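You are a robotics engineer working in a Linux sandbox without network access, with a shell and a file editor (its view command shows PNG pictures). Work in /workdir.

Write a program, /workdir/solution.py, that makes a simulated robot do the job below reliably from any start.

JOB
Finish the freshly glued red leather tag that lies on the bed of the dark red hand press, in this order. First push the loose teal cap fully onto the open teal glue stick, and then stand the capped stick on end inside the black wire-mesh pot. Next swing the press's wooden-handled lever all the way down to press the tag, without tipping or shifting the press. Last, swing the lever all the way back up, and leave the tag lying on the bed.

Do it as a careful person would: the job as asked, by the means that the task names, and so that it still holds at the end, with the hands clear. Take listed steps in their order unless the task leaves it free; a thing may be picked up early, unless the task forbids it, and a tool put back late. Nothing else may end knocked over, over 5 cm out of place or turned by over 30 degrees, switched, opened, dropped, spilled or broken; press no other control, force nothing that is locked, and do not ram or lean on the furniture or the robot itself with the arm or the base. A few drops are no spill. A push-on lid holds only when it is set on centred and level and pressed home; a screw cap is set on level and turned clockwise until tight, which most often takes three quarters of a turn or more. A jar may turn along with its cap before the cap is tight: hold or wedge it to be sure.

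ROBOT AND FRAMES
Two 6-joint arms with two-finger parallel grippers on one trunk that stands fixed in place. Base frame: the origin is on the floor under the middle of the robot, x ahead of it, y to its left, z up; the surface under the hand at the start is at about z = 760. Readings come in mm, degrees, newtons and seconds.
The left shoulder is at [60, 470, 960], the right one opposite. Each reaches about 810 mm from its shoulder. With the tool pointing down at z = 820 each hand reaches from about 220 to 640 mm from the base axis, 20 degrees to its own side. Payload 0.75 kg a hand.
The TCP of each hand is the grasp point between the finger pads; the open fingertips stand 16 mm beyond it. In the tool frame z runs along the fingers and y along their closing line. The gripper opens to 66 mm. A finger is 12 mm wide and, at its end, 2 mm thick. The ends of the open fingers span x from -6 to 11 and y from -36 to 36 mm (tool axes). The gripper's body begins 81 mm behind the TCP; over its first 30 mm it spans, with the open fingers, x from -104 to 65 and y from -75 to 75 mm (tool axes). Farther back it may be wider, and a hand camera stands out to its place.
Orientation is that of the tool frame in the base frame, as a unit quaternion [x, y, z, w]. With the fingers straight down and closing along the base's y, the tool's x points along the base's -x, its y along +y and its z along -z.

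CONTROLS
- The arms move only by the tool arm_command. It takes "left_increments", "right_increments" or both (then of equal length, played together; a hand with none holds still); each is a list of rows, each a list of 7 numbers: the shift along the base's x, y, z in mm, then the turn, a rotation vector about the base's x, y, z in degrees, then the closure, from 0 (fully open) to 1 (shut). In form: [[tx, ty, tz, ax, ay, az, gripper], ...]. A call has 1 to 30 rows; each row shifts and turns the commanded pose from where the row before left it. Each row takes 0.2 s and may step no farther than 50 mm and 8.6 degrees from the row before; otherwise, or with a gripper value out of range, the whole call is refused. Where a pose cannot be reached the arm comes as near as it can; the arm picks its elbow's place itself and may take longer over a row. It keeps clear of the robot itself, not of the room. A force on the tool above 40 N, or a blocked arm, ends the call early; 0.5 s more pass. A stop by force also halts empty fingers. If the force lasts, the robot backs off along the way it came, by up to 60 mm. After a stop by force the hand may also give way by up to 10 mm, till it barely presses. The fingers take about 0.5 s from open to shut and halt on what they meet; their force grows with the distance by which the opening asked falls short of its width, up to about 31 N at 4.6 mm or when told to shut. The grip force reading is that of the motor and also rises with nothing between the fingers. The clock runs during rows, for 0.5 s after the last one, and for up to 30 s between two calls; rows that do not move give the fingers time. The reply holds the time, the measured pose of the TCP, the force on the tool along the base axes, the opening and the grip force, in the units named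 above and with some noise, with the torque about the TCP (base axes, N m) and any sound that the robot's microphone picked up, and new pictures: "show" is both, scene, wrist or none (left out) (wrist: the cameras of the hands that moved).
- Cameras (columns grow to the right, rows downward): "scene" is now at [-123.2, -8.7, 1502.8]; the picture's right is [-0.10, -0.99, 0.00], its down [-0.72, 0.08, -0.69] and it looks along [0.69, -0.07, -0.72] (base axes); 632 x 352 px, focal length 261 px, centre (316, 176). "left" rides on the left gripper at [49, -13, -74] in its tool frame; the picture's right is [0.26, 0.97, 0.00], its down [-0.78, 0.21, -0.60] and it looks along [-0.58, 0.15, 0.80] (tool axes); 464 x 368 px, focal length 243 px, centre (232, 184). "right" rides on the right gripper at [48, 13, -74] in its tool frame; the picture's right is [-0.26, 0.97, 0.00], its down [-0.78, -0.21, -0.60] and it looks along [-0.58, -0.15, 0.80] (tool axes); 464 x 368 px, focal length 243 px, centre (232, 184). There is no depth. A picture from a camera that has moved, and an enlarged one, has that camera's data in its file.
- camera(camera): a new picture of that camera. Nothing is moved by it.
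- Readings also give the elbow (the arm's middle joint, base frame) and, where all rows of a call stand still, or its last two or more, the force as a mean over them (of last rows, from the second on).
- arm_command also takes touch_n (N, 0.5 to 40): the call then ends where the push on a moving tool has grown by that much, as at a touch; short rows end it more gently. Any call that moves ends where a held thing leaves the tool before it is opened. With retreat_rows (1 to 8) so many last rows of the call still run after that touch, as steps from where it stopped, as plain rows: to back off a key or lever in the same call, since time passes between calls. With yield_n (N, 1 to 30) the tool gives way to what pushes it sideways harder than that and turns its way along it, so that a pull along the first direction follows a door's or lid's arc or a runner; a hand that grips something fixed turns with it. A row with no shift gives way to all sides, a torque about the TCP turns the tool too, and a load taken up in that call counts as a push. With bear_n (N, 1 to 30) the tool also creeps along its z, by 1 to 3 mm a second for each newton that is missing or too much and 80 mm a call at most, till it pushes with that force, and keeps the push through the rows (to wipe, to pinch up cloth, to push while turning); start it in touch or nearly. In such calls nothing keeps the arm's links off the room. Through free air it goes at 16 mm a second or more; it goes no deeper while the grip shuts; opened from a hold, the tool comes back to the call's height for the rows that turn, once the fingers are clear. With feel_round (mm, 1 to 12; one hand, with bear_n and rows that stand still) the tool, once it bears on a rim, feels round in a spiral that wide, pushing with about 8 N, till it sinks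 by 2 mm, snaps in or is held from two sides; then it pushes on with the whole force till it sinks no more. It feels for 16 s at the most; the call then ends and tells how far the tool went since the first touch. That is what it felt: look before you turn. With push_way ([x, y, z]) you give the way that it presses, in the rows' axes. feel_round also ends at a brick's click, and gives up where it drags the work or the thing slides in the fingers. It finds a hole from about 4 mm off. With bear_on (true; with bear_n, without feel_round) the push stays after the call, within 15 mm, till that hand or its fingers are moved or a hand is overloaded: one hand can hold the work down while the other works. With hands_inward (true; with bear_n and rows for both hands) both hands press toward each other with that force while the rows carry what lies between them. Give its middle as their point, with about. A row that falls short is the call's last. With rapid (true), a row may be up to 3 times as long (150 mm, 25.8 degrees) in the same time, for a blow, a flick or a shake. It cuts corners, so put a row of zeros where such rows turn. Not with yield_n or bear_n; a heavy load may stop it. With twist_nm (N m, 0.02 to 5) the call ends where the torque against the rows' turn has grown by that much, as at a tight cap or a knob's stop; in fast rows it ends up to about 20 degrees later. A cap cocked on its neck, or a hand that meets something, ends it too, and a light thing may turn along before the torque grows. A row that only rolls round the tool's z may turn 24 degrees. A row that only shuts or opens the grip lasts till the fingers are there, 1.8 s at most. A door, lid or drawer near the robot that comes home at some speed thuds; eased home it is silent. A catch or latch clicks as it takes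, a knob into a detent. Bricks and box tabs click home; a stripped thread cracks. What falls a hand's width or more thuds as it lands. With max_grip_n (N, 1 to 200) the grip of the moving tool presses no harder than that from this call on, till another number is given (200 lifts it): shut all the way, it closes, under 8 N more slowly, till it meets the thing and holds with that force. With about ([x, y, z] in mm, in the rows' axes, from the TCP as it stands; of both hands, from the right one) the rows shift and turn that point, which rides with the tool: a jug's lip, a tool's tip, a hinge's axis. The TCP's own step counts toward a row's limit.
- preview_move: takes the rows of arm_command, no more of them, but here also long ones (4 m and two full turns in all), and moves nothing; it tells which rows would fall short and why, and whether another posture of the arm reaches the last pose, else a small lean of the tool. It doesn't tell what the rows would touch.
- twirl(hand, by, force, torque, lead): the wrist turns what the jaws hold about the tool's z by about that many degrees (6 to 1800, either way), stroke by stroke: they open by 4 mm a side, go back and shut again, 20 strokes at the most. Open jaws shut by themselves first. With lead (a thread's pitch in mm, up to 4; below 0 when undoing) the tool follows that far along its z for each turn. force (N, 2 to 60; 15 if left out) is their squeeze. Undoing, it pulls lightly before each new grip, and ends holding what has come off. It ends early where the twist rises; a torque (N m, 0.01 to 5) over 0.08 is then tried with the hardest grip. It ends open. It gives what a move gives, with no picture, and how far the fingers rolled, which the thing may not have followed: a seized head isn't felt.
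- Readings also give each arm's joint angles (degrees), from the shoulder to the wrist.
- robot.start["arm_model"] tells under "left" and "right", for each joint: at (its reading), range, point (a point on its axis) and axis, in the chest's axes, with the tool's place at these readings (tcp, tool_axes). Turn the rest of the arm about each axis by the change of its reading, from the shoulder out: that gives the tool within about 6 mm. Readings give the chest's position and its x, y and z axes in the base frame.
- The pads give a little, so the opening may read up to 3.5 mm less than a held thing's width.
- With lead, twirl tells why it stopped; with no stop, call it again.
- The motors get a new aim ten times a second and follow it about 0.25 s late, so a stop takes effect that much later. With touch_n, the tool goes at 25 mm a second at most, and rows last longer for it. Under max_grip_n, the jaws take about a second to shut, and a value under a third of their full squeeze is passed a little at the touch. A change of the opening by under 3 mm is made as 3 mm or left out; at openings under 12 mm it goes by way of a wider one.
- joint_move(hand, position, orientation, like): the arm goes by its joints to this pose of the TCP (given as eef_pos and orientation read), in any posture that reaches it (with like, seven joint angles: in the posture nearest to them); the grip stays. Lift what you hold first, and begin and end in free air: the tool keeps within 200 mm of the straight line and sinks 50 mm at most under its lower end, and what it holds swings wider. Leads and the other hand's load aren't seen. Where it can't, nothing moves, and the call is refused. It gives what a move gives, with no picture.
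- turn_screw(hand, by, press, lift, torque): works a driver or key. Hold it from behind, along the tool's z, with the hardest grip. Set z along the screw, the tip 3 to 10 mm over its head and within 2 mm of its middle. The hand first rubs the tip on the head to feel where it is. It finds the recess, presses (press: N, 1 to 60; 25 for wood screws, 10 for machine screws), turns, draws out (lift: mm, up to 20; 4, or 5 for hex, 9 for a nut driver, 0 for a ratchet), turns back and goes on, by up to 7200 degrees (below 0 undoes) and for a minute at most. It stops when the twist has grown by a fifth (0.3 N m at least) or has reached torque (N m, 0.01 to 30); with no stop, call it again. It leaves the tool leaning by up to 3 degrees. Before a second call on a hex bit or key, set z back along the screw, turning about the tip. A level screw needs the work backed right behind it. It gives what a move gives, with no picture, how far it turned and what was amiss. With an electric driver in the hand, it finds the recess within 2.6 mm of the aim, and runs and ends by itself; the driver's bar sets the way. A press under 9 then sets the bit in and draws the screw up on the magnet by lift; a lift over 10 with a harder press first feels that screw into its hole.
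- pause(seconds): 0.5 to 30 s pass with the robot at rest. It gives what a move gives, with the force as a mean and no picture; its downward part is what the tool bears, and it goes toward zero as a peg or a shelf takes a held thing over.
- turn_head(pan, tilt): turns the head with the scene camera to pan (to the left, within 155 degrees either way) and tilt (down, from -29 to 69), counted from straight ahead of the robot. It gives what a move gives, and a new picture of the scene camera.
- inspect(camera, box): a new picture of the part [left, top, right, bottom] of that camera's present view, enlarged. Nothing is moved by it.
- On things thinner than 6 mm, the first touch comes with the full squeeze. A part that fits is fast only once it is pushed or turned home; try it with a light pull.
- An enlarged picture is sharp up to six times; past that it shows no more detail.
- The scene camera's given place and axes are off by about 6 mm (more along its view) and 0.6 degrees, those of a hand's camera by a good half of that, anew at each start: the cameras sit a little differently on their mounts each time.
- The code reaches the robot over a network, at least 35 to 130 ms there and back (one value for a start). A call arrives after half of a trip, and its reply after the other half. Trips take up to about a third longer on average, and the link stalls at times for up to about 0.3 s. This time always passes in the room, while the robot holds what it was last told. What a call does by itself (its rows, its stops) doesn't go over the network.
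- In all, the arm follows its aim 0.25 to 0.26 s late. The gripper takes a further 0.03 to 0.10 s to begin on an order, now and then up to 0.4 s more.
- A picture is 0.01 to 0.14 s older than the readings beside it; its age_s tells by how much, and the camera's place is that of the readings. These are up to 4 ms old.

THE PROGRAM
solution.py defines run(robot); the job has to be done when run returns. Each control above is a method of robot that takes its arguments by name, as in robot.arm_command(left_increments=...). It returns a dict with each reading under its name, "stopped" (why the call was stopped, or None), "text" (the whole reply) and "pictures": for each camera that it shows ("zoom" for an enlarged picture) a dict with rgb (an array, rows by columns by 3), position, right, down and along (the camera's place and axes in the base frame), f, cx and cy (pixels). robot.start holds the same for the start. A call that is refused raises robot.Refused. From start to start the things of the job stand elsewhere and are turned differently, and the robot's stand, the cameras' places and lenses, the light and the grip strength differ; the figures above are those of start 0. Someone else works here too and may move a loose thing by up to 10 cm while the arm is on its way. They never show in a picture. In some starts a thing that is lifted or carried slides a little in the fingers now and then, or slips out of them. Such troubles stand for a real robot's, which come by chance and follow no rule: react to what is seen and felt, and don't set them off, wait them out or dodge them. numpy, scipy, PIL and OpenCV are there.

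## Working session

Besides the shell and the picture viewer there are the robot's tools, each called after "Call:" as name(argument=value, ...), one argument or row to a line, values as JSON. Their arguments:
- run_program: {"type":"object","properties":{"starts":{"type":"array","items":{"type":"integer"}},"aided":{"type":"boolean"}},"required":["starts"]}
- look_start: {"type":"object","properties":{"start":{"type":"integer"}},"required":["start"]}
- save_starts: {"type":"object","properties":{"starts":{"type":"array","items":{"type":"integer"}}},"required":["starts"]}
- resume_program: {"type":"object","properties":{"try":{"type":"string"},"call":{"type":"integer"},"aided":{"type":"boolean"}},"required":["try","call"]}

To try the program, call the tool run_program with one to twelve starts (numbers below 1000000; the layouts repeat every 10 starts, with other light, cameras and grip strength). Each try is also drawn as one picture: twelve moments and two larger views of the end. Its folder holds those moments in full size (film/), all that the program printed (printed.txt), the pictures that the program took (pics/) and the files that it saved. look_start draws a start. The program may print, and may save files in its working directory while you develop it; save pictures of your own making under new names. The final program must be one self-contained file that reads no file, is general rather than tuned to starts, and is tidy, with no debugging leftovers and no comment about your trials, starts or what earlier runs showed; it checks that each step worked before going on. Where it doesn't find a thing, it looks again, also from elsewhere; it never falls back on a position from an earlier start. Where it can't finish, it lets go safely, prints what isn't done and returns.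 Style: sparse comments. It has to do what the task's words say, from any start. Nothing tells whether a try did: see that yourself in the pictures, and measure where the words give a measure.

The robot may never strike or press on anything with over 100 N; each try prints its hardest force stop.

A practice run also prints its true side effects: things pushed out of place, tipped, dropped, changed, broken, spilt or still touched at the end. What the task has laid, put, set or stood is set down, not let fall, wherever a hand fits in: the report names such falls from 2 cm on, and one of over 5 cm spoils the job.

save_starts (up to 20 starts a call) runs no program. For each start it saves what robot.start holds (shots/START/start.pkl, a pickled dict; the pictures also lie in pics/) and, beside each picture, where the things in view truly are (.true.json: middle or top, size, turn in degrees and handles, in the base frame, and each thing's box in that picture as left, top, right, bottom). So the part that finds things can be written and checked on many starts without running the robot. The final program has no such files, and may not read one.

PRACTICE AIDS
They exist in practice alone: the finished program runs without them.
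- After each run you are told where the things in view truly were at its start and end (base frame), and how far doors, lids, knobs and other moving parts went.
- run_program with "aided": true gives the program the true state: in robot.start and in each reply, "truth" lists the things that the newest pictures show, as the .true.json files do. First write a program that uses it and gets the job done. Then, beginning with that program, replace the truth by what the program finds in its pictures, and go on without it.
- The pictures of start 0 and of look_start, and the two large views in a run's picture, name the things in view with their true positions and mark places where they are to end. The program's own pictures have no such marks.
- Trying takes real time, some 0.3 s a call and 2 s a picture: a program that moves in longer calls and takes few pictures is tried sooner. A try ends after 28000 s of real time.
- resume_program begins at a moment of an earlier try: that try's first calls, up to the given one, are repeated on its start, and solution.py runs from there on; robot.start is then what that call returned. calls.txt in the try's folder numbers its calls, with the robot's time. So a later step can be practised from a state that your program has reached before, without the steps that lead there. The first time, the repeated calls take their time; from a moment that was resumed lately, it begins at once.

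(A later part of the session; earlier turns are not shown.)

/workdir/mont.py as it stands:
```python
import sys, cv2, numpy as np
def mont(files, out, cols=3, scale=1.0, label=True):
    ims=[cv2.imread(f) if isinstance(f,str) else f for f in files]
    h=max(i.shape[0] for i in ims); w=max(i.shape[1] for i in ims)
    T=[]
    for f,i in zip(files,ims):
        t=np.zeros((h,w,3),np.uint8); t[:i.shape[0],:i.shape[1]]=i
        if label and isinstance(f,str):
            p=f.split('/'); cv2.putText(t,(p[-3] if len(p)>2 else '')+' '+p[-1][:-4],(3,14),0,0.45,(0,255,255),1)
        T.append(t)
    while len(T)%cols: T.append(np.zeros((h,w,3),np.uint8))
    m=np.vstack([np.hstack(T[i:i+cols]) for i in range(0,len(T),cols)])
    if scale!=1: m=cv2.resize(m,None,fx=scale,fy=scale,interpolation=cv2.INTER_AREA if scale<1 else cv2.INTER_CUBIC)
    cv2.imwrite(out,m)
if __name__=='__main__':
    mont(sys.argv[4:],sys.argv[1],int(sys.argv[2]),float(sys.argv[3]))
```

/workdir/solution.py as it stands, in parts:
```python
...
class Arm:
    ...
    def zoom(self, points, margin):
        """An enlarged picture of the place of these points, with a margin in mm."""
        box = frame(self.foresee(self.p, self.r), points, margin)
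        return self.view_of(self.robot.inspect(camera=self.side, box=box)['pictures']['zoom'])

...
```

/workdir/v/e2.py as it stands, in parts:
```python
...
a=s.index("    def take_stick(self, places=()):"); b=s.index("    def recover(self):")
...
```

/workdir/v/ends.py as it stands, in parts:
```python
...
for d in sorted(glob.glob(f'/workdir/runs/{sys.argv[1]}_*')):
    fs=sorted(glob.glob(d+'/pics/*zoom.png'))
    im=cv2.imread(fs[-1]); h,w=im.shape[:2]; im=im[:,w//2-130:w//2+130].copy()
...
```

Call:
run_program(
  starts=[7000,7011,7022,7033,7044,7055,7066,7077,7088,7099,7107,7119],
)

```text
start 7000: the program ran to its end; ended at 178 s after 148 calls; force stops 0; side effects: none; picture: runs/047_start7000/film.png
truly, at the start (base frame, mm): glue stick middle [470.0, -64.0, 797.0], turned 147.0 degrees; tool pot middle [571.0, -29.0, 809.0], turned 40.0 degrees; press lever middle [491.0, 100.0, 902.0], turned to -48.0 degrees (shut -48.0, open 1.0); glue cap middle [430.0, -150.0, 770.0], turned -90.0 degrees; red leather blank middle [498.0, 100.0, 791.0], turned -90.0 degrees; embossing press middle [467.0, 100.0, 792.0], turned -90.0 degrees; torn envelope middle [547.0, -190.0, 782.0], turned -90.0 degrees
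truly, at the end (base frame, mm): glue stick middle [588.0, -16.0, 801.0], turned 145.0 degrees; tool pot middle [571.0, -30.0, 809.0], turned 40.0 degrees; press lever middle [491.0, 100.0, 902.0], turned to -48.0 degrees (shut -48.0, open 1.0); microfibre cloth middle [387.0, 483.0, 763.0], its own corners [[265.0, 609.0, 763.0], [260.0, 370.0, 764.0], [502.0, 363.0, 763.0], [506.0, 601.0, 763.0]], 100% lying open; purple gem jar middle [542.0, -247.0, 782.0], turned -90.0 degrees; eyelet pot lid middle [549.0, -411.0, 788.0], turned -90.0 degrees; gold star snap box middle [557.0, -355.0, 773.0], turned -91.0 degrees
truly, parts that move: press lever turns from -48 (shut) to 1 (open) degrees: -48 at the start, -48 to 0.3 on the way, -48 at the end; teal setter grip slides from 0 (shut) to 40 (open) mm: -0 at the start, -0 to -0 on the way, -0 at the end; organiser lid turns from 0 (shut) to 144 (open) degrees: 144.1 at the start, 144.1 to 144.1 on the way, 144.1 at the end
Done: the capped stick stands in the pot and the tag is pressed.

start 7011: the program ran to its end; ended at 187 s after 143 calls; force stops 0; side effects: none; picture: runs/047_start7011/film.png
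truly, at the start (base frame, mm): glue stick middle [336.0, -11.0, 797.0], turned -54.0 degrees; tool pot middle [524.0, -69.0, 809.0], turned -160.0 degrees; press lever middle [491.0, 100.0, 902.0], turned to -48.0 degrees (shut -48.0, open 1.0); glue cap middle [430.0, -150.0, 770.0], turned -90.0 degrees; red leather blank middle [498.0, 100.0, 791.0], turned -90.0 degrees; embossing press middle [467.0, 100.0, 792.0], turned -90.0 degrees; torn envelope middle [547.0, -190.0, 782.0], turned -90.0 degrees; purple gem jar middle [542.0, -247.0, 782.0], turned -90.0 degrees
truly, at the end (base frame, mm): glue stick middle [536.0, -58.0, 801.0], turned -69.0 degrees; tool pot middle [524.0, -69.0, 809.0], turned -160.0 degrees; press lever middle [491.0, 100.0, 902.0], turned to -48.0 degrees (shut -48.0, open 1.0); microfibre cloth middle [387.0, 483.0, 763.0], its own corners [[265.0, 609.0, 763.0], [260.0, 370.0, 764.0], [502.0, 363.0, 763.0], [506.0, 601.0, 763.0]], 100% lying open; eyelet pot lid middle [549.0, -411.0, 788.0], turned -90.0 degrees; purple gem jar middle [542.0, -247.0, 782.0], turned -90.0 degrees; gold star snap box middle [557.0, -355.0, 773.0], turned -91.0 degrees; ribbon slide middle [557.0, -302.0, 763.0], turned -90.0 degrees
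truly, parts that move: press lever turns from -48 (shut) to 1 (open) degrees: -48 at the start, -48 to 0.3 on the way, -48 at the end; organiser lid turns from 0 (shut) to 144 (open) degrees: 144.1 at the start, 144.1 to 144.1 on the way, 144.1 at the end; red setter grip slides from 0 (shut) to 40 (open) mm: -0 at the start, -0 to -0 on the way, -0 at the end
Done: the capped stick stands in the pot and the tag is pressed.

start 7022: the program ran to its end; ended at 198 s after 152 calls; force stops 0; side effects: none; picture: runs/047_start7022/film.png
truly, at the start (base frame, mm): glue stick middle [478.0, -99.0, 797.0], turned -105.0 degrees; tool pot middle [566.0, -23.0, 809.0], turned -150.0 degrees; press lever middle [491.0, 100.0, 902.0], turned to -48.0 degrees (shut -48.0, open 1.0); glue cap middle [430.0, -150.0, 770.0], turned -90.0 degrees; red leather blank middle [498.0, 100.0, 791.0], turned -90.0 degrees; embossing press middle [467.0, 100.0, 792.0], turned -90.0 degrees; torn envelope middle [547.0, -190.0, 782.0], turned -90.0 degrees; purple gem jar middle [542.0, -247.0, 782.0], turned -90.0 degrees; topaz gem jar middle [562.0, -247.0, 782.0], turned -90.0 degrees
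truly, at the end (base frame, mm): glue stick middle [582.0, -8.0, 801.0], turned -102.0 degrees; tool pot middle [566.0, -23.0, 809.0], turned -149.0 degrees; press lever middle [491.0, 100.0, 902.0], turned to -48.0 degrees (shut -48.0, open 1.0); microfibre cloth middle [387.0, 483.0, 763.0], its own corners [[265.0, 609.0, 763.0], [260.0, 370.0, 764.0], [502.0, 363.0, 763.0], [506.0, 602.0, 763.0]], 100% lying open; purple gem jar middle [542.0, -247.0, 782.0], turned -90.0 degrees; gold star snap box middle [557.0, -355.0, 773.0], turned -91.0 degrees
truly, parts that move: press lever turns from -48 (shut) to 1 (open) degrees: -48 at the start, -48 to 0.3 on the way, -48 at the end; teal setter grip slides from 0 (shut) to 40 (open) mm: -0 at the start, -0 to -0 on the way, -0 at the end; organiser lid turns from 0 (shut) to 144 (open) degrees: 144.1 at the start, 144.1 to 144.1 on the way, 144.1 at the end
Done: the capped stick stands in the pot and the tag is pressed.

start 7033: the program ran to its end; ended at 179 s after 145 calls; force stops 0; side effects: none; picture: runs/047_start7033/film.png
truly, at the start (base frame, mm): glue stick middle [465.0, -86.0, 797.0], turned 156.0 degrees; tool pot middle [589.0, -89.0, 809.0], turned -29.0 degrees; press lever middle [491.0, 100.0, 902.0], turned to -48.0 degrees (shut -48.0, open 1.0); glue cap middle [430.0, -150.0, 770.0], turned -90.0 degrees; red leather blank middle [498.0, 100.0, 791.0], turned -90.0 degrees; embossing press middle [467.0, 100.0, 792.0], turned -90.0 degrees; torn envelope middle [547.0, -190.0, 782.0], turned -90.0 degrees; purple gem jar middle [542.0, -247.0, 782.0], turned -90.0 degrees
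truly, at the end (base frame, mm): glue stick middle [606.0, -83.0, 801.0], turned 152.0 degrees; tool pot middle [590.0, -93.0, 809.0], turned -28.0 degrees; press lever middle [491.0, 100.0, 902.0], turned to -48.0 degrees (shut -48.0, open 1.0); microfibre cloth middle [387.0, 483.0, 763.0], its own corners [[265.0, 609.0, 763.0], [260.0, 370.0, 764.0], [502.0, 363.0, 763.0], [506.0, 601.0, 763.0]], 100% lying open; eyelet pot lid middle [549.0, -411.0, 788.0], turned -90.0 degrees; purple gem jar middle [542.0, -247.0, 782.0], turned -90.0 degrees; gold star snap box middle [557.0, -355.0, 773.0], turned -91.0 degrees; red leather blank middle [498.0, 100.0, 791.0], turned -90.0 degrees
truly, parts that move: press lever turns from -48 (shut) to 1 (open) degrees: -48 at the start, -48 to 0.3 on the way, -48 at the end; teal setter grip slides from 0 (shut) to 40 (open) mm: -0 at the start, -0 to -0 on the way, -0 at the end; red setter grip slides from 0 (shut) to 40 (open) mm: -0 at the start, -0 to -0 on the way, -0 at the end; organiser lid turns from 0 (shut) to 144 (open) degrees: 144.1 at the start, 144.1 to 144.1 on the way, 144.1 at the end
Done: the capped stick stands in the pot and the tag is pressed.

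start 7044: the program ran to its end; ended at 180 s after 168 calls; force stops 0; side effects: none; picture: runs/047_start7044/film.png
truly, at the start (base frame, mm): glue stick middle [372.0, -107.0, 797.0], turned -122.0 degrees; tool pot middle [509.0, -94.0, 809.0], turned 0.0 degrees; press lever middle [491.0, 50.0, 902.0], turned to -48.0 degrees (shut -48.0, open 1.0); red leather blank middle [498.0, 50.0, 791.0], turned -90.0 degrees; glue cap middle [430.0, -200.0, 770.0], turned -90.0 degrees; embossing press middle [467.0, 50.0, 792.0], turned -90.0 degrees; torn envelope middle [547.0, -240.0, 782.0], turned -90.0 degrees; purple gem jar middle [542.0, -297.0, 782.0], turned -90.0 degrees; topaz gem jar middle [562.0, -297.0, 782.0], turned -90.0 degrees
truly, at the end (base frame, mm): glue stick middle [516.0, -87.0, 801.0], turned -132.0 degrees; tool pot middle [509.0, -94.0, 809.0], turned 0.0 degrees; press lever middle [491.0, 50.0, 902.0], turned to -48.0 degrees (shut -48.0, open 1.0); microfibre cloth middle [387.0, 433.0, 763.0], its own corners [[265.0, 559.0, 763.0], [260.0, 320.0, 764.0], [502.0, 313.0, 763.0], [506.0, 551.0, 763.0]], 100% lying open; purple gem jar middle [542.0, -297.0, 782.0], turned -90.0 degrees; glue cap middle [516.0, -87.0, 833.0], turned -86.0 degrees; torn envelope middle [547.0, -240.0, 782.0], turned -90.0 degrees; topaz gem jar middle [562.0, -297.0, 782.0], turned -90.0 degrees; gold star snap box middle [557.0, -405.0, 773.0], turned -91.0 degrees
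truly, parts that move: press lever turns from -48 (shut) to 1 (open) degrees: -48 at the start, -48 to 0.3 on the way, -48 at the end; teal setter grip slides from 0 (shut) to 40 (open) mm: -0 at the start, -0 to -0 on the way, -0 at the end; organiser lid turns from 0 (shut) to 144 (open) degrees: 144.1 at the start, 144.1 to 144.1 on the way, 144.1 at the end; red setter grip slides from 0 (shut) to 40 (open) mm: -0 at the start, -0 to -0 on the way, -0 at the end
Done: the capped stick stands in the pot and the tag is pressed.

start 7055: the program ran to its end; ended at 190 s after 152 calls; force stops 0; side effects: none; picture: runs/047_start7055/film.png
truly, at the start (base frame, mm): glue stick middle [356.0, 16.0, 797.0], turned -97.0 degrees; tool pot middle [534.0, 11.0, 809.0], turned 151.0 degrees; press lever middle [541.0, 150.0, 902.0], turned to -48.0 degrees (shut -48.0, open 1.0); red leather blank middle [548.0, 150.0, 791.0], turned -90.0 degrees; embossing press middle [517.0, 150.0, 792.0], turned -90.0 degrees; glue cap middle [480.0, -100.0, 770.0], turned -90.0 degrees; torn envelope middle [597.0, -140.0, 782.0], turned -90.0 degrees
truly, at the end (base frame, mm): glue stick middle [549.0, -3.0, 801.0], turned -85.0 degrees; tool pot middle [533.0, 11.0, 809.0], turned 150.0 degrees; press lever middle [541.0, 150.0, 902.0], turned to -48.0 degrees (shut -48.0, open 1.0); microfibre cloth middle [437.0, 533.0, 763.0], its own corners [[315.0, 659.0, 763.0], [310.0, 420.0, 764.0], [552.0, 413.0, 763.0], [556.0, 652.0, 763.0]], 100% lying open
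truly, parts that move: press lever turns from -48 (shut) to 1 (open) degrees: -48 at the start, -48 to 0.3 on the way, -48 at the end; teal setter grip slides from 0 (shut) to 40 (open) mm: -0 at the start, -0 to -0 on the way, -0 at the end; organiser lid turns from 0 (shut) to 144 (open) degrees: 144.1 at the start, 144.1 to 144.1 on the way, 144.1 at the end; red setter grip slides from 0 (shut) to 40 (open) mm: -0 at the start, -0 to -0 on the way, -0 at the end
Done: the capped stick stands in the pot and the tag is pressed.

start 7066: the program ran to its end; ended at 189 s after 175 calls; force stops 0; side effects: none; picture: runs/047_start7066/film.png
truly, at the start (base frame, mm): glue stick middle [354.0, 52.0, 797.0], turned 40.0 degrees; tool pot middle [507.0, 0.0, 809.0], turned 11.0 degrees; press lever middle [491.0, 150.0, 902.0], turned to -48.0 degrees (shut -48.0, open 1.0); glue cap middle [430.0, -100.0, 770.0], turned -90.0 degrees; red leather blank middle [498.0, 150.0, 791.0], turned -90.0 degrees; embossing press middle [467.0, 150.0, 792.0], turned -90.0 degrees; torn envelope middle [547.0, -140.0, 782.0], turned -90.0 degrees; purple gem jar middle [542.0, -197.0, 782.0], turned -90.0 degrees; gilding wax lid middle [600.0, 380.0, 778.0], turned -90.0 degrees; topaz gem jar middle [562.0, -197.0, 782.0], turned -90.0 degrees; gilding wax tin middle [600.0, 380.0, 770.0], turned -90.0 degrees; microfibre cloth middle [387.0, 533.0, 763.0], its own corners [[265.0, 659.0, 763.0], [260.0, 420.0, 764.0], [502.0, 413.0, 763.0], [506.0, 651.0, 763.0]], 100% lying open; amber gem jar middle [582.0, -197.0, 782.0], turned -90.0 degrees
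truly, at the end (base frame, mm): glue stick middle [520.0, -18.0, 801.0], turned 48.0 degrees; tool pot middle [507.0, 0.0, 809.0], turned 11.0 degrees; press lever middle [491.0, 150.0, 902.0], turned to -48.0 degrees (shut -48.0, open 1.0); microfibre cloth middle [387.0, 533.0, 763.0], its own corners [[265.0, 659.0, 763.0], [260.0, 420.0, 764.0], [502.0, 413.0, 763.0], [506.0, 651.0, 763.0]], 100% lying open; red leather blank middle [498.0, 150.0, 791.0], turned -90.0 degrees; embossing press middle [467.0, 150.0, 792.0], turned -90.0 degrees; gold star snap box middle [557.0, -305.0, 773.0], turned -91.0 degrees
truly, parts that move: press lever turns from -48 (shut) to 1 (open) degrees: -48 at the start, -48 to 0.3 on the way, -48 at the end; teal setter grip slides from 0 (shut) to 40 (open) mm: -0 at the start, -0 to -0 on the way, -0 at the end; red setter grip slides from 0 (shut) to 40 (open) mm: -0 at the start, -0 to -0 on the way, -0 at the end
Done: the capped stick stands in the pot and the tag is pressed.

start 7077: the program ran to its end; ended at 212 s after 154 calls; force stops 0; side effects: none; picture: runs/047_start7077/film.png
truly, at the start (base frame, mm): glue stick middle [309.0, -57.0, 797.0], turned -66.0 degrees; tool pot middle [649.0, 154.0, 809.0], turned -123.0 degrees; press lever middle [491.0, 200.0, 902.0], turned to -48.0 degrees (shut -48.0, open 1.0); glue cap middle [430.0, -50.0, 770.0], turned -90.0 degrees; red leather blank middle [498.0, 200.0, 791.0], turned -90.0 degrees; embossing press middle [467.0, 200.0, 792.0], turned -90.0 degrees; torn envelope middle [547.0, -90.0, 782.0], turned -90.0 degrees; purple gem jar middle [542.0, -147.0, 782.0], turned -90.0 degrees; topaz gem jar middle [562.0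, -147.0, 782.0], turned -90.0 degrees; amber gem jar middle [582.0, -147.0, 782.0], turned -90.0 degrees; ribbon slide middle [557.0, -202.0, 763.0], turned -90.0 degrees; gold star snap box middle [557.0, -255.0, 773.0], turned -91.0 degrees; mauve gem jar middle [602.0, -147.0, 782.0], turned -90.0 degrees
truly, at the end (base frame, mm): glue stick middle [667.0, 142.0, 801.0], turned -29.0 degrees; tool pot middle [649.0, 154.0, 809.0], turned -123.0 degrees; press lever middle [491.0, 200.0, 902.0], turned to -48.0 degrees (shut -48.0, open 1.0); red leather blank middle [498.0, 200.0, 791.0], turned -90.0 degrees; embossing press middle [467.0, 200.0, 792.0], turned -90.0 degrees; microfibre cloth middle [387.0, 583.0, 763.0], its own corners [[265.0, 709.0, 763.0], [260.0, 470.0, 764.0], [502.0, 463.0, 763.0], [506.0, 702.0, 763.0]], 100% lying open; gold star snap box middle [557.0, -255.0, 773.0], turned -91.0 degrees
truly, parts that move: press lever turns from -48 (shut) to 1 (open) degrees: -48 at the start, -48 to 0.3 on the way, -48 at the end; teal setter grip slides from 0 (shut) to 40 (open) mm: -0 at the start, -0 to -0 on the way, -0 at the end; red setter grip slides from 0 (shut) to 40 (open) mm: -0 at the start, -0 to -0 on the way, -0 at the end
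Done: the capped stick stands in the pot and the tag is pressed.

start 7088: the program ran to its end; ended at 166 s after 149 calls; force stops 0; side effects: none; picture: runs/047_start7088/film.png
truly, at the start (base frame, mm): glue stick middle [353.0, -113.0, 797.0], turned 70.0 degrees; tool pot middle [454.0, -46.0, 809.0], turned 67.0 degrees; press lever middle [491.0, 100.0, 902.0], turned to -48.0 degrees (shut -48.0, open 1.0); glue cap middle [430.0, -150.0, 770.0], turned -90.0 degrees; red leather blank middle [498.0, 100.0, 791.0], turned -90.0 degrees; embossing press middle [467.0, 100.0, 792.0], turned -90.0 degrees; torn envelope middle [547.0, -190.0, 782.0], turned -90.0 degrees; purple gem jar middle [542.0, -247.0, 782.0], turned -90.0 degrees; topaz gem jar middle [562.0, -247.0, 782.0], turned -90.0 degrees
truly, at the end (base frame, mm): glue stick middle [463.0, -38.0, 801.0], turned 67.0 degrees; tool pot middle [454.0, -46.0, 809.0], turned 67.0 degrees; press lever middle [491.0, 100.0, 902.0], turned to -48.0 degrees (shut -48.0, open 1.0); microfibre cloth middle [387.0, 483.0, 763.0], its own corners [[265.0, 609.0, 763.0], [260.0, 370.0, 764.0], [502.0, 363.0, 763.0], [506.0, 601.0, 763.0]], 100% lying open; eyelet pot lid middle [549.0, -411.0, 788.0], turned -90.0 degrees; purple gem jar middle [542.0, -247.0, 782.0], turned -90.0 degrees; gold star snap box middle [557.0, -355.0, 773.0], turned -91.0 degrees; glue cap middle [463.0, -38.0, 833.0], turned -80.0 degrees; ribbon slide middle [557.0, -302.0, 763.0], turned -90.0 degrees; topaz gem jar middle [562.0, -247.0, 782.0], turned -90.0 degrees; red leather blank middle [498.0, 100.0, 791.0], turned -90.0 degrees
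truly, parts that move: press lever turns from -48 (shut) to 1 (open) degrees: -48 at the start, -48 to 0.2 on the way, -48 at the end; teal setter grip slides from 0 (shut) to 40 (open) mm: -0 at the start, -0 to -0 on the way, -0 at the end; organiser lid turns from 0 (shut) to 144 (open) degrees: 144.1 at the start, 144.1 to 144.1 on the way, 144.1 at the end
Done: the capped stick stands in the pot and the tag is pressed.

start 7099: the program ran to its end; ended at 178 s after 143 calls; force stops 0; side effects: none; picture: runs/047_start7099/film.png
truly, at the start (base frame, mm): glue stick middle [417.0, -35.0, 797.0], turned 123.0 degrees; tool pot middle [582.0, -33.0, 809.0], turned -3.0 degrees; press lever middle [491.0, 100.0, 902.0], turned to -48.0 degrees (shut -48.0, open 1.0); red leather blank middle [498.0, 100.0, 791.0], turned -90.0 degrees; glue cap middle [430.0, -150.0, 770.0], turned -90.0 degrees; embossing press middle [467.0, 100.0, 792.0], turned -90.0 degrees; torn envelope middle [547.0, -190.0, 782.0], turned -90.0 degrees; purple gem jar middle [542.0, -247.0, 782.0], turned -90.0 degrees; gilding wax lid middle [600.0, 330.0, 778.0], turned -90.0 degrees
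truly, at the end (base frame, mm): glue stick middle [598.0, -19.0, 801.0], turned 133.0 degrees; tool pot middle [579.0, -33.0, 809.0], turned -2.0 degrees; press lever middle [491.0, 100.0, 902.0], turned to -48.0 degrees (shut -48.0, open 1.0); microfibre cloth middle [387.0, 483.0, 763.0], its own corners [[265.0, 609.0, 763.0], [260.0, 370.0, 764.0], [502.0, 363.0, 763.0], [506.0, 601.0, 763.0]], 100% lying open; eyelet pot lid middle [549.0, -411.0, 788.0], turned -90.0 degrees; purple gem jar middle [542.0, -247.0, 782.0], turned -90.0 degrees; gold star snap box middle [557.0, -355.0, 773.0], turned -91.0 degrees
truly, parts that move: press lever turns from -48 (shut) to 1 (open) degrees: -48 at the start, -48 to 0.3 on the way, -48 at the end; teal setter grip slides from 0 (shut) to 40 (open) mm: -0 at the start, -0 to -0 on the way, -0 at the end; organiser lid turns from 0 (shut) to 144 (open) degrees: 144.1 at the start, 144.1 to 144.1 on the way, 144.1 at the end
Done: the capped stick stands in the pot and the tag is pressed.

start 7107: the program ran to its end; ended at 185 s after 144 calls; force stops 0; side effects: none; picture: runs/047_start7107/film.png
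truly, at the start (base frame, mm): glue stick middle [309.0, -57.0, 797.0], turned -66.0 degrees; tool pot middle [649.0, 154.0, 809.0], turned -123.0 degrees; press lever middle [491.0, 200.0, 902.0], turned to -48.0 degrees (shut -48.0, open 1.0); glue cap middle [430.0, -50.0, 770.0], turned -90.0 degrees; red leather blank middle [498.0, 200.0, 791.0], turned -90.0 degrees; embossing press middle [467.0, 200.0, 792.0], turned -90.0 degrees; torn envelope middle [547.0, -90.0, 782.0], turned -90.0 degrees; purple gem jar middle [542.0, -147.0, 782.0], turned -90.0 degrees; topaz gem jar middle [562.0, -147.0, 782.0], turned -90.0 degrees; amber gem jar middle [582.0, -147.0, 782.0], turned -90.0 degrees; ribbon slide middle [557.0, -202.0, 763.0], turned -90.0 degrees; mauve gem jar middle [602.0, -147.0, 782.0], turned -90.0 degrees; gold star snap box middle [557.0, -255.0, 773.0], turned -91.0 degrees
truly, at the end (base frame, mm): glue stick middle [665.0, 140.0, 801.0], turned -30.0 degrees; tool pot middle [649.0, 154.0, 809.0], turned -123.0 degrees; press lever middle [491.0, 200.0, 902.0], turned to -48.0 degrees (shut -48.0, open 1.0); red leather blank middle [498.0, 200.0, 791.0], turned -90.0 degrees; embossing press middle [467.0, 200.0, 792.0], turned -90.0 degrees; microfibre cloth middle [387.0, 583.0, 763.0], its own corners [[265.0, 709.0, 763.0], [260.0, 470.0, 764.0], [502.0, 463.0, 763.0], [506.0, 702.0, 763.0]], 100% lying open; gold star snap box middle [557.0, -255.0, 773.0], turned -91.0 degrees
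truly, parts that move: press lever turns from -48 (shut) to 1 (open) degrees: -48 at the start, -48 to 0.3 on the way, -48 at the end; teal setter grip slides from 0 (shut) to 40 (open) mm: -0 at the start, -0 to -0 on the way, -0 at the end; red setter grip slides from 0 (shut) to 40 (open) mm: -0 at the start, -0 to -0 on the way, -0 at the end
Done: the capped stick stands in the pot and the tag is pressed.

start 7119: the program ran to its end; ended at 176 s after 150 calls; force stops 0; side effects: none; picture: runs/047_start7119/film.png
truly, at the start (base frame, mm): glue stick middle [417.0, -35.0, 797.0], turned 123.0 degrees; tool pot middle [582.0, -33.0, 809.0], turned -3.0 degrees; press lever middle [491.0, 100.0, 902.0], turned to -48.0 degrees (shut -48.0, open 1.0); glue cap middle [430.0, -150.0, 770.0], turned -90.0 degrees; red leather blank middle [498.0, 100.0, 791.0], turned -90.0 degrees; embossing press middle [467.0, 100.0, 792.0], turned -90.0 degrees; torn envelope middle [547.0, -190.0, 782.0], turned -90.0 degrees
truly, at the end (base frame, mm): glue stick middle [597.0, -20.0, 801.0], turned 131.0 degrees; tool pot middle [580.0, -33.0, 809.0], turned -3.0 degrees; press lever middle [491.0, 100.0, 902.0], turned to -48.0 degrees (shut -48.0, open 1.0); microfibre cloth middle [387.0, 483.0, 763.0], its own corners [[265.0, 609.0, 763.0], [260.0, 370.0, 764.0], [502.0, 363.0, 763.0], [506.0, 601.0, 763.0]], 100% lying open; eyelet pot lid middle [549.0, -411.0, 788.0], turned -90.0 degrees; purple gem jar middle [542.0, -247.0, 782.0], turned -90.0 degrees; gold star snap box middle [557.0, -355.0, 773.0], turned -91.0 degrees; red leather blank middle [498.0, 100.0, 791.0], turned -90.0 degrees
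truly, parts that move: press lever turns from -48 (shut) to 1 (open) degrees: -48 at the start, -48 to 0.3 on the way, -48 at the end; teal setter grip slides from 0 (shut) to 40 (open) mm: -0 at the start, -0 to -0 on the way, -0 at the end; organiser lid turns from 0 (shut) to 144 (open) degrees: 144.1 at the start, 144.1 to 144.1 on the way, 144.1 at the end; red setter grip slides from 0 (shut) to 40 (open) mm: -0 at the start, -0 to -0 on the way, -0 at the end; yellow setter grip slides from 0 (shut) to 40 (open) mm: -0 at the start, -0 to -0 on the way, -0 at the end
Done: the capped stick stands in the pot and the tag is pressed.
```

```bash
cd /workdir && cmp solution.py v/final_047.py && python3 - <<'E'
import cv2,glob
from mont import mont
ims=[]
for d in sorted(glob.glob('runs/047_*')):
    fs=sorted(glob.glob(d+'/pics/*zoom.png'))
    pot=cv2.imread(fs[-1]); h,w=pot.shape[:2]; pot=pot[:,w//2-110:w//2+110]
    wide=next(im for im in map(cv2.imread,fs[-3:]) if im is not None)
    wide=cv2.resize(wide,(w,h))[:, 60:400]
    im=cv2.hconcat([wide,pot]); cv2.putText(im,d.split('start')[1],(3,24),0,0.8,(0,255,255),2); ims.append(im)
mont(ims,'v/a.png',4,0.58)
E
```

```text
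(no output)
```

View /workdir/v/a.png

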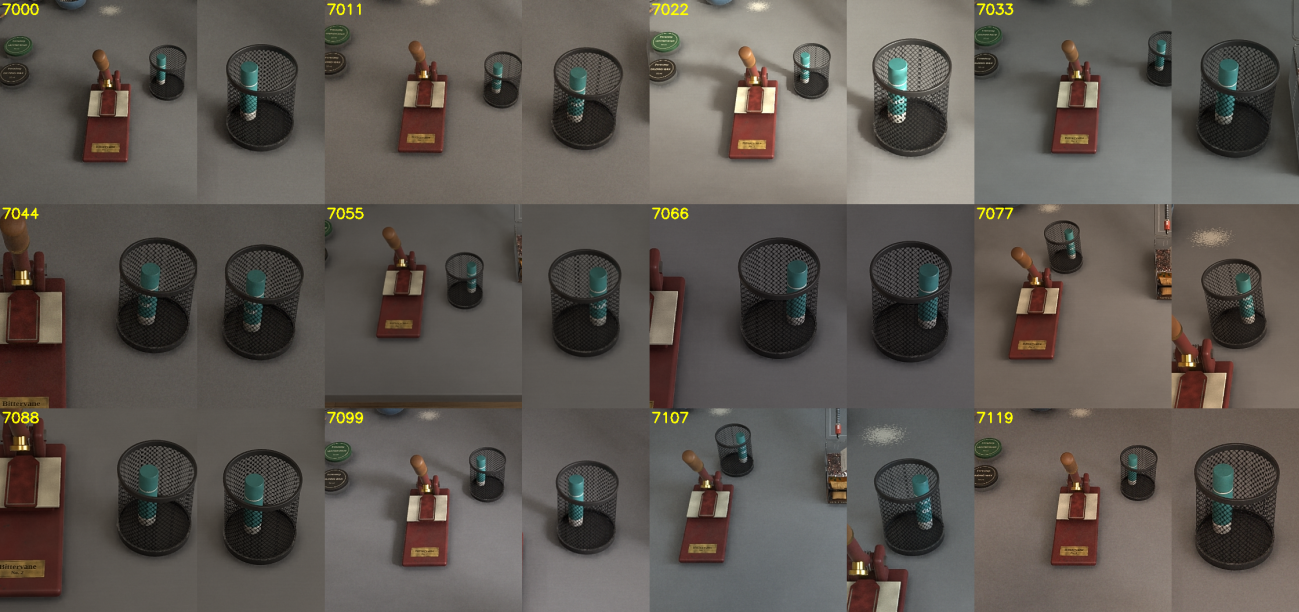

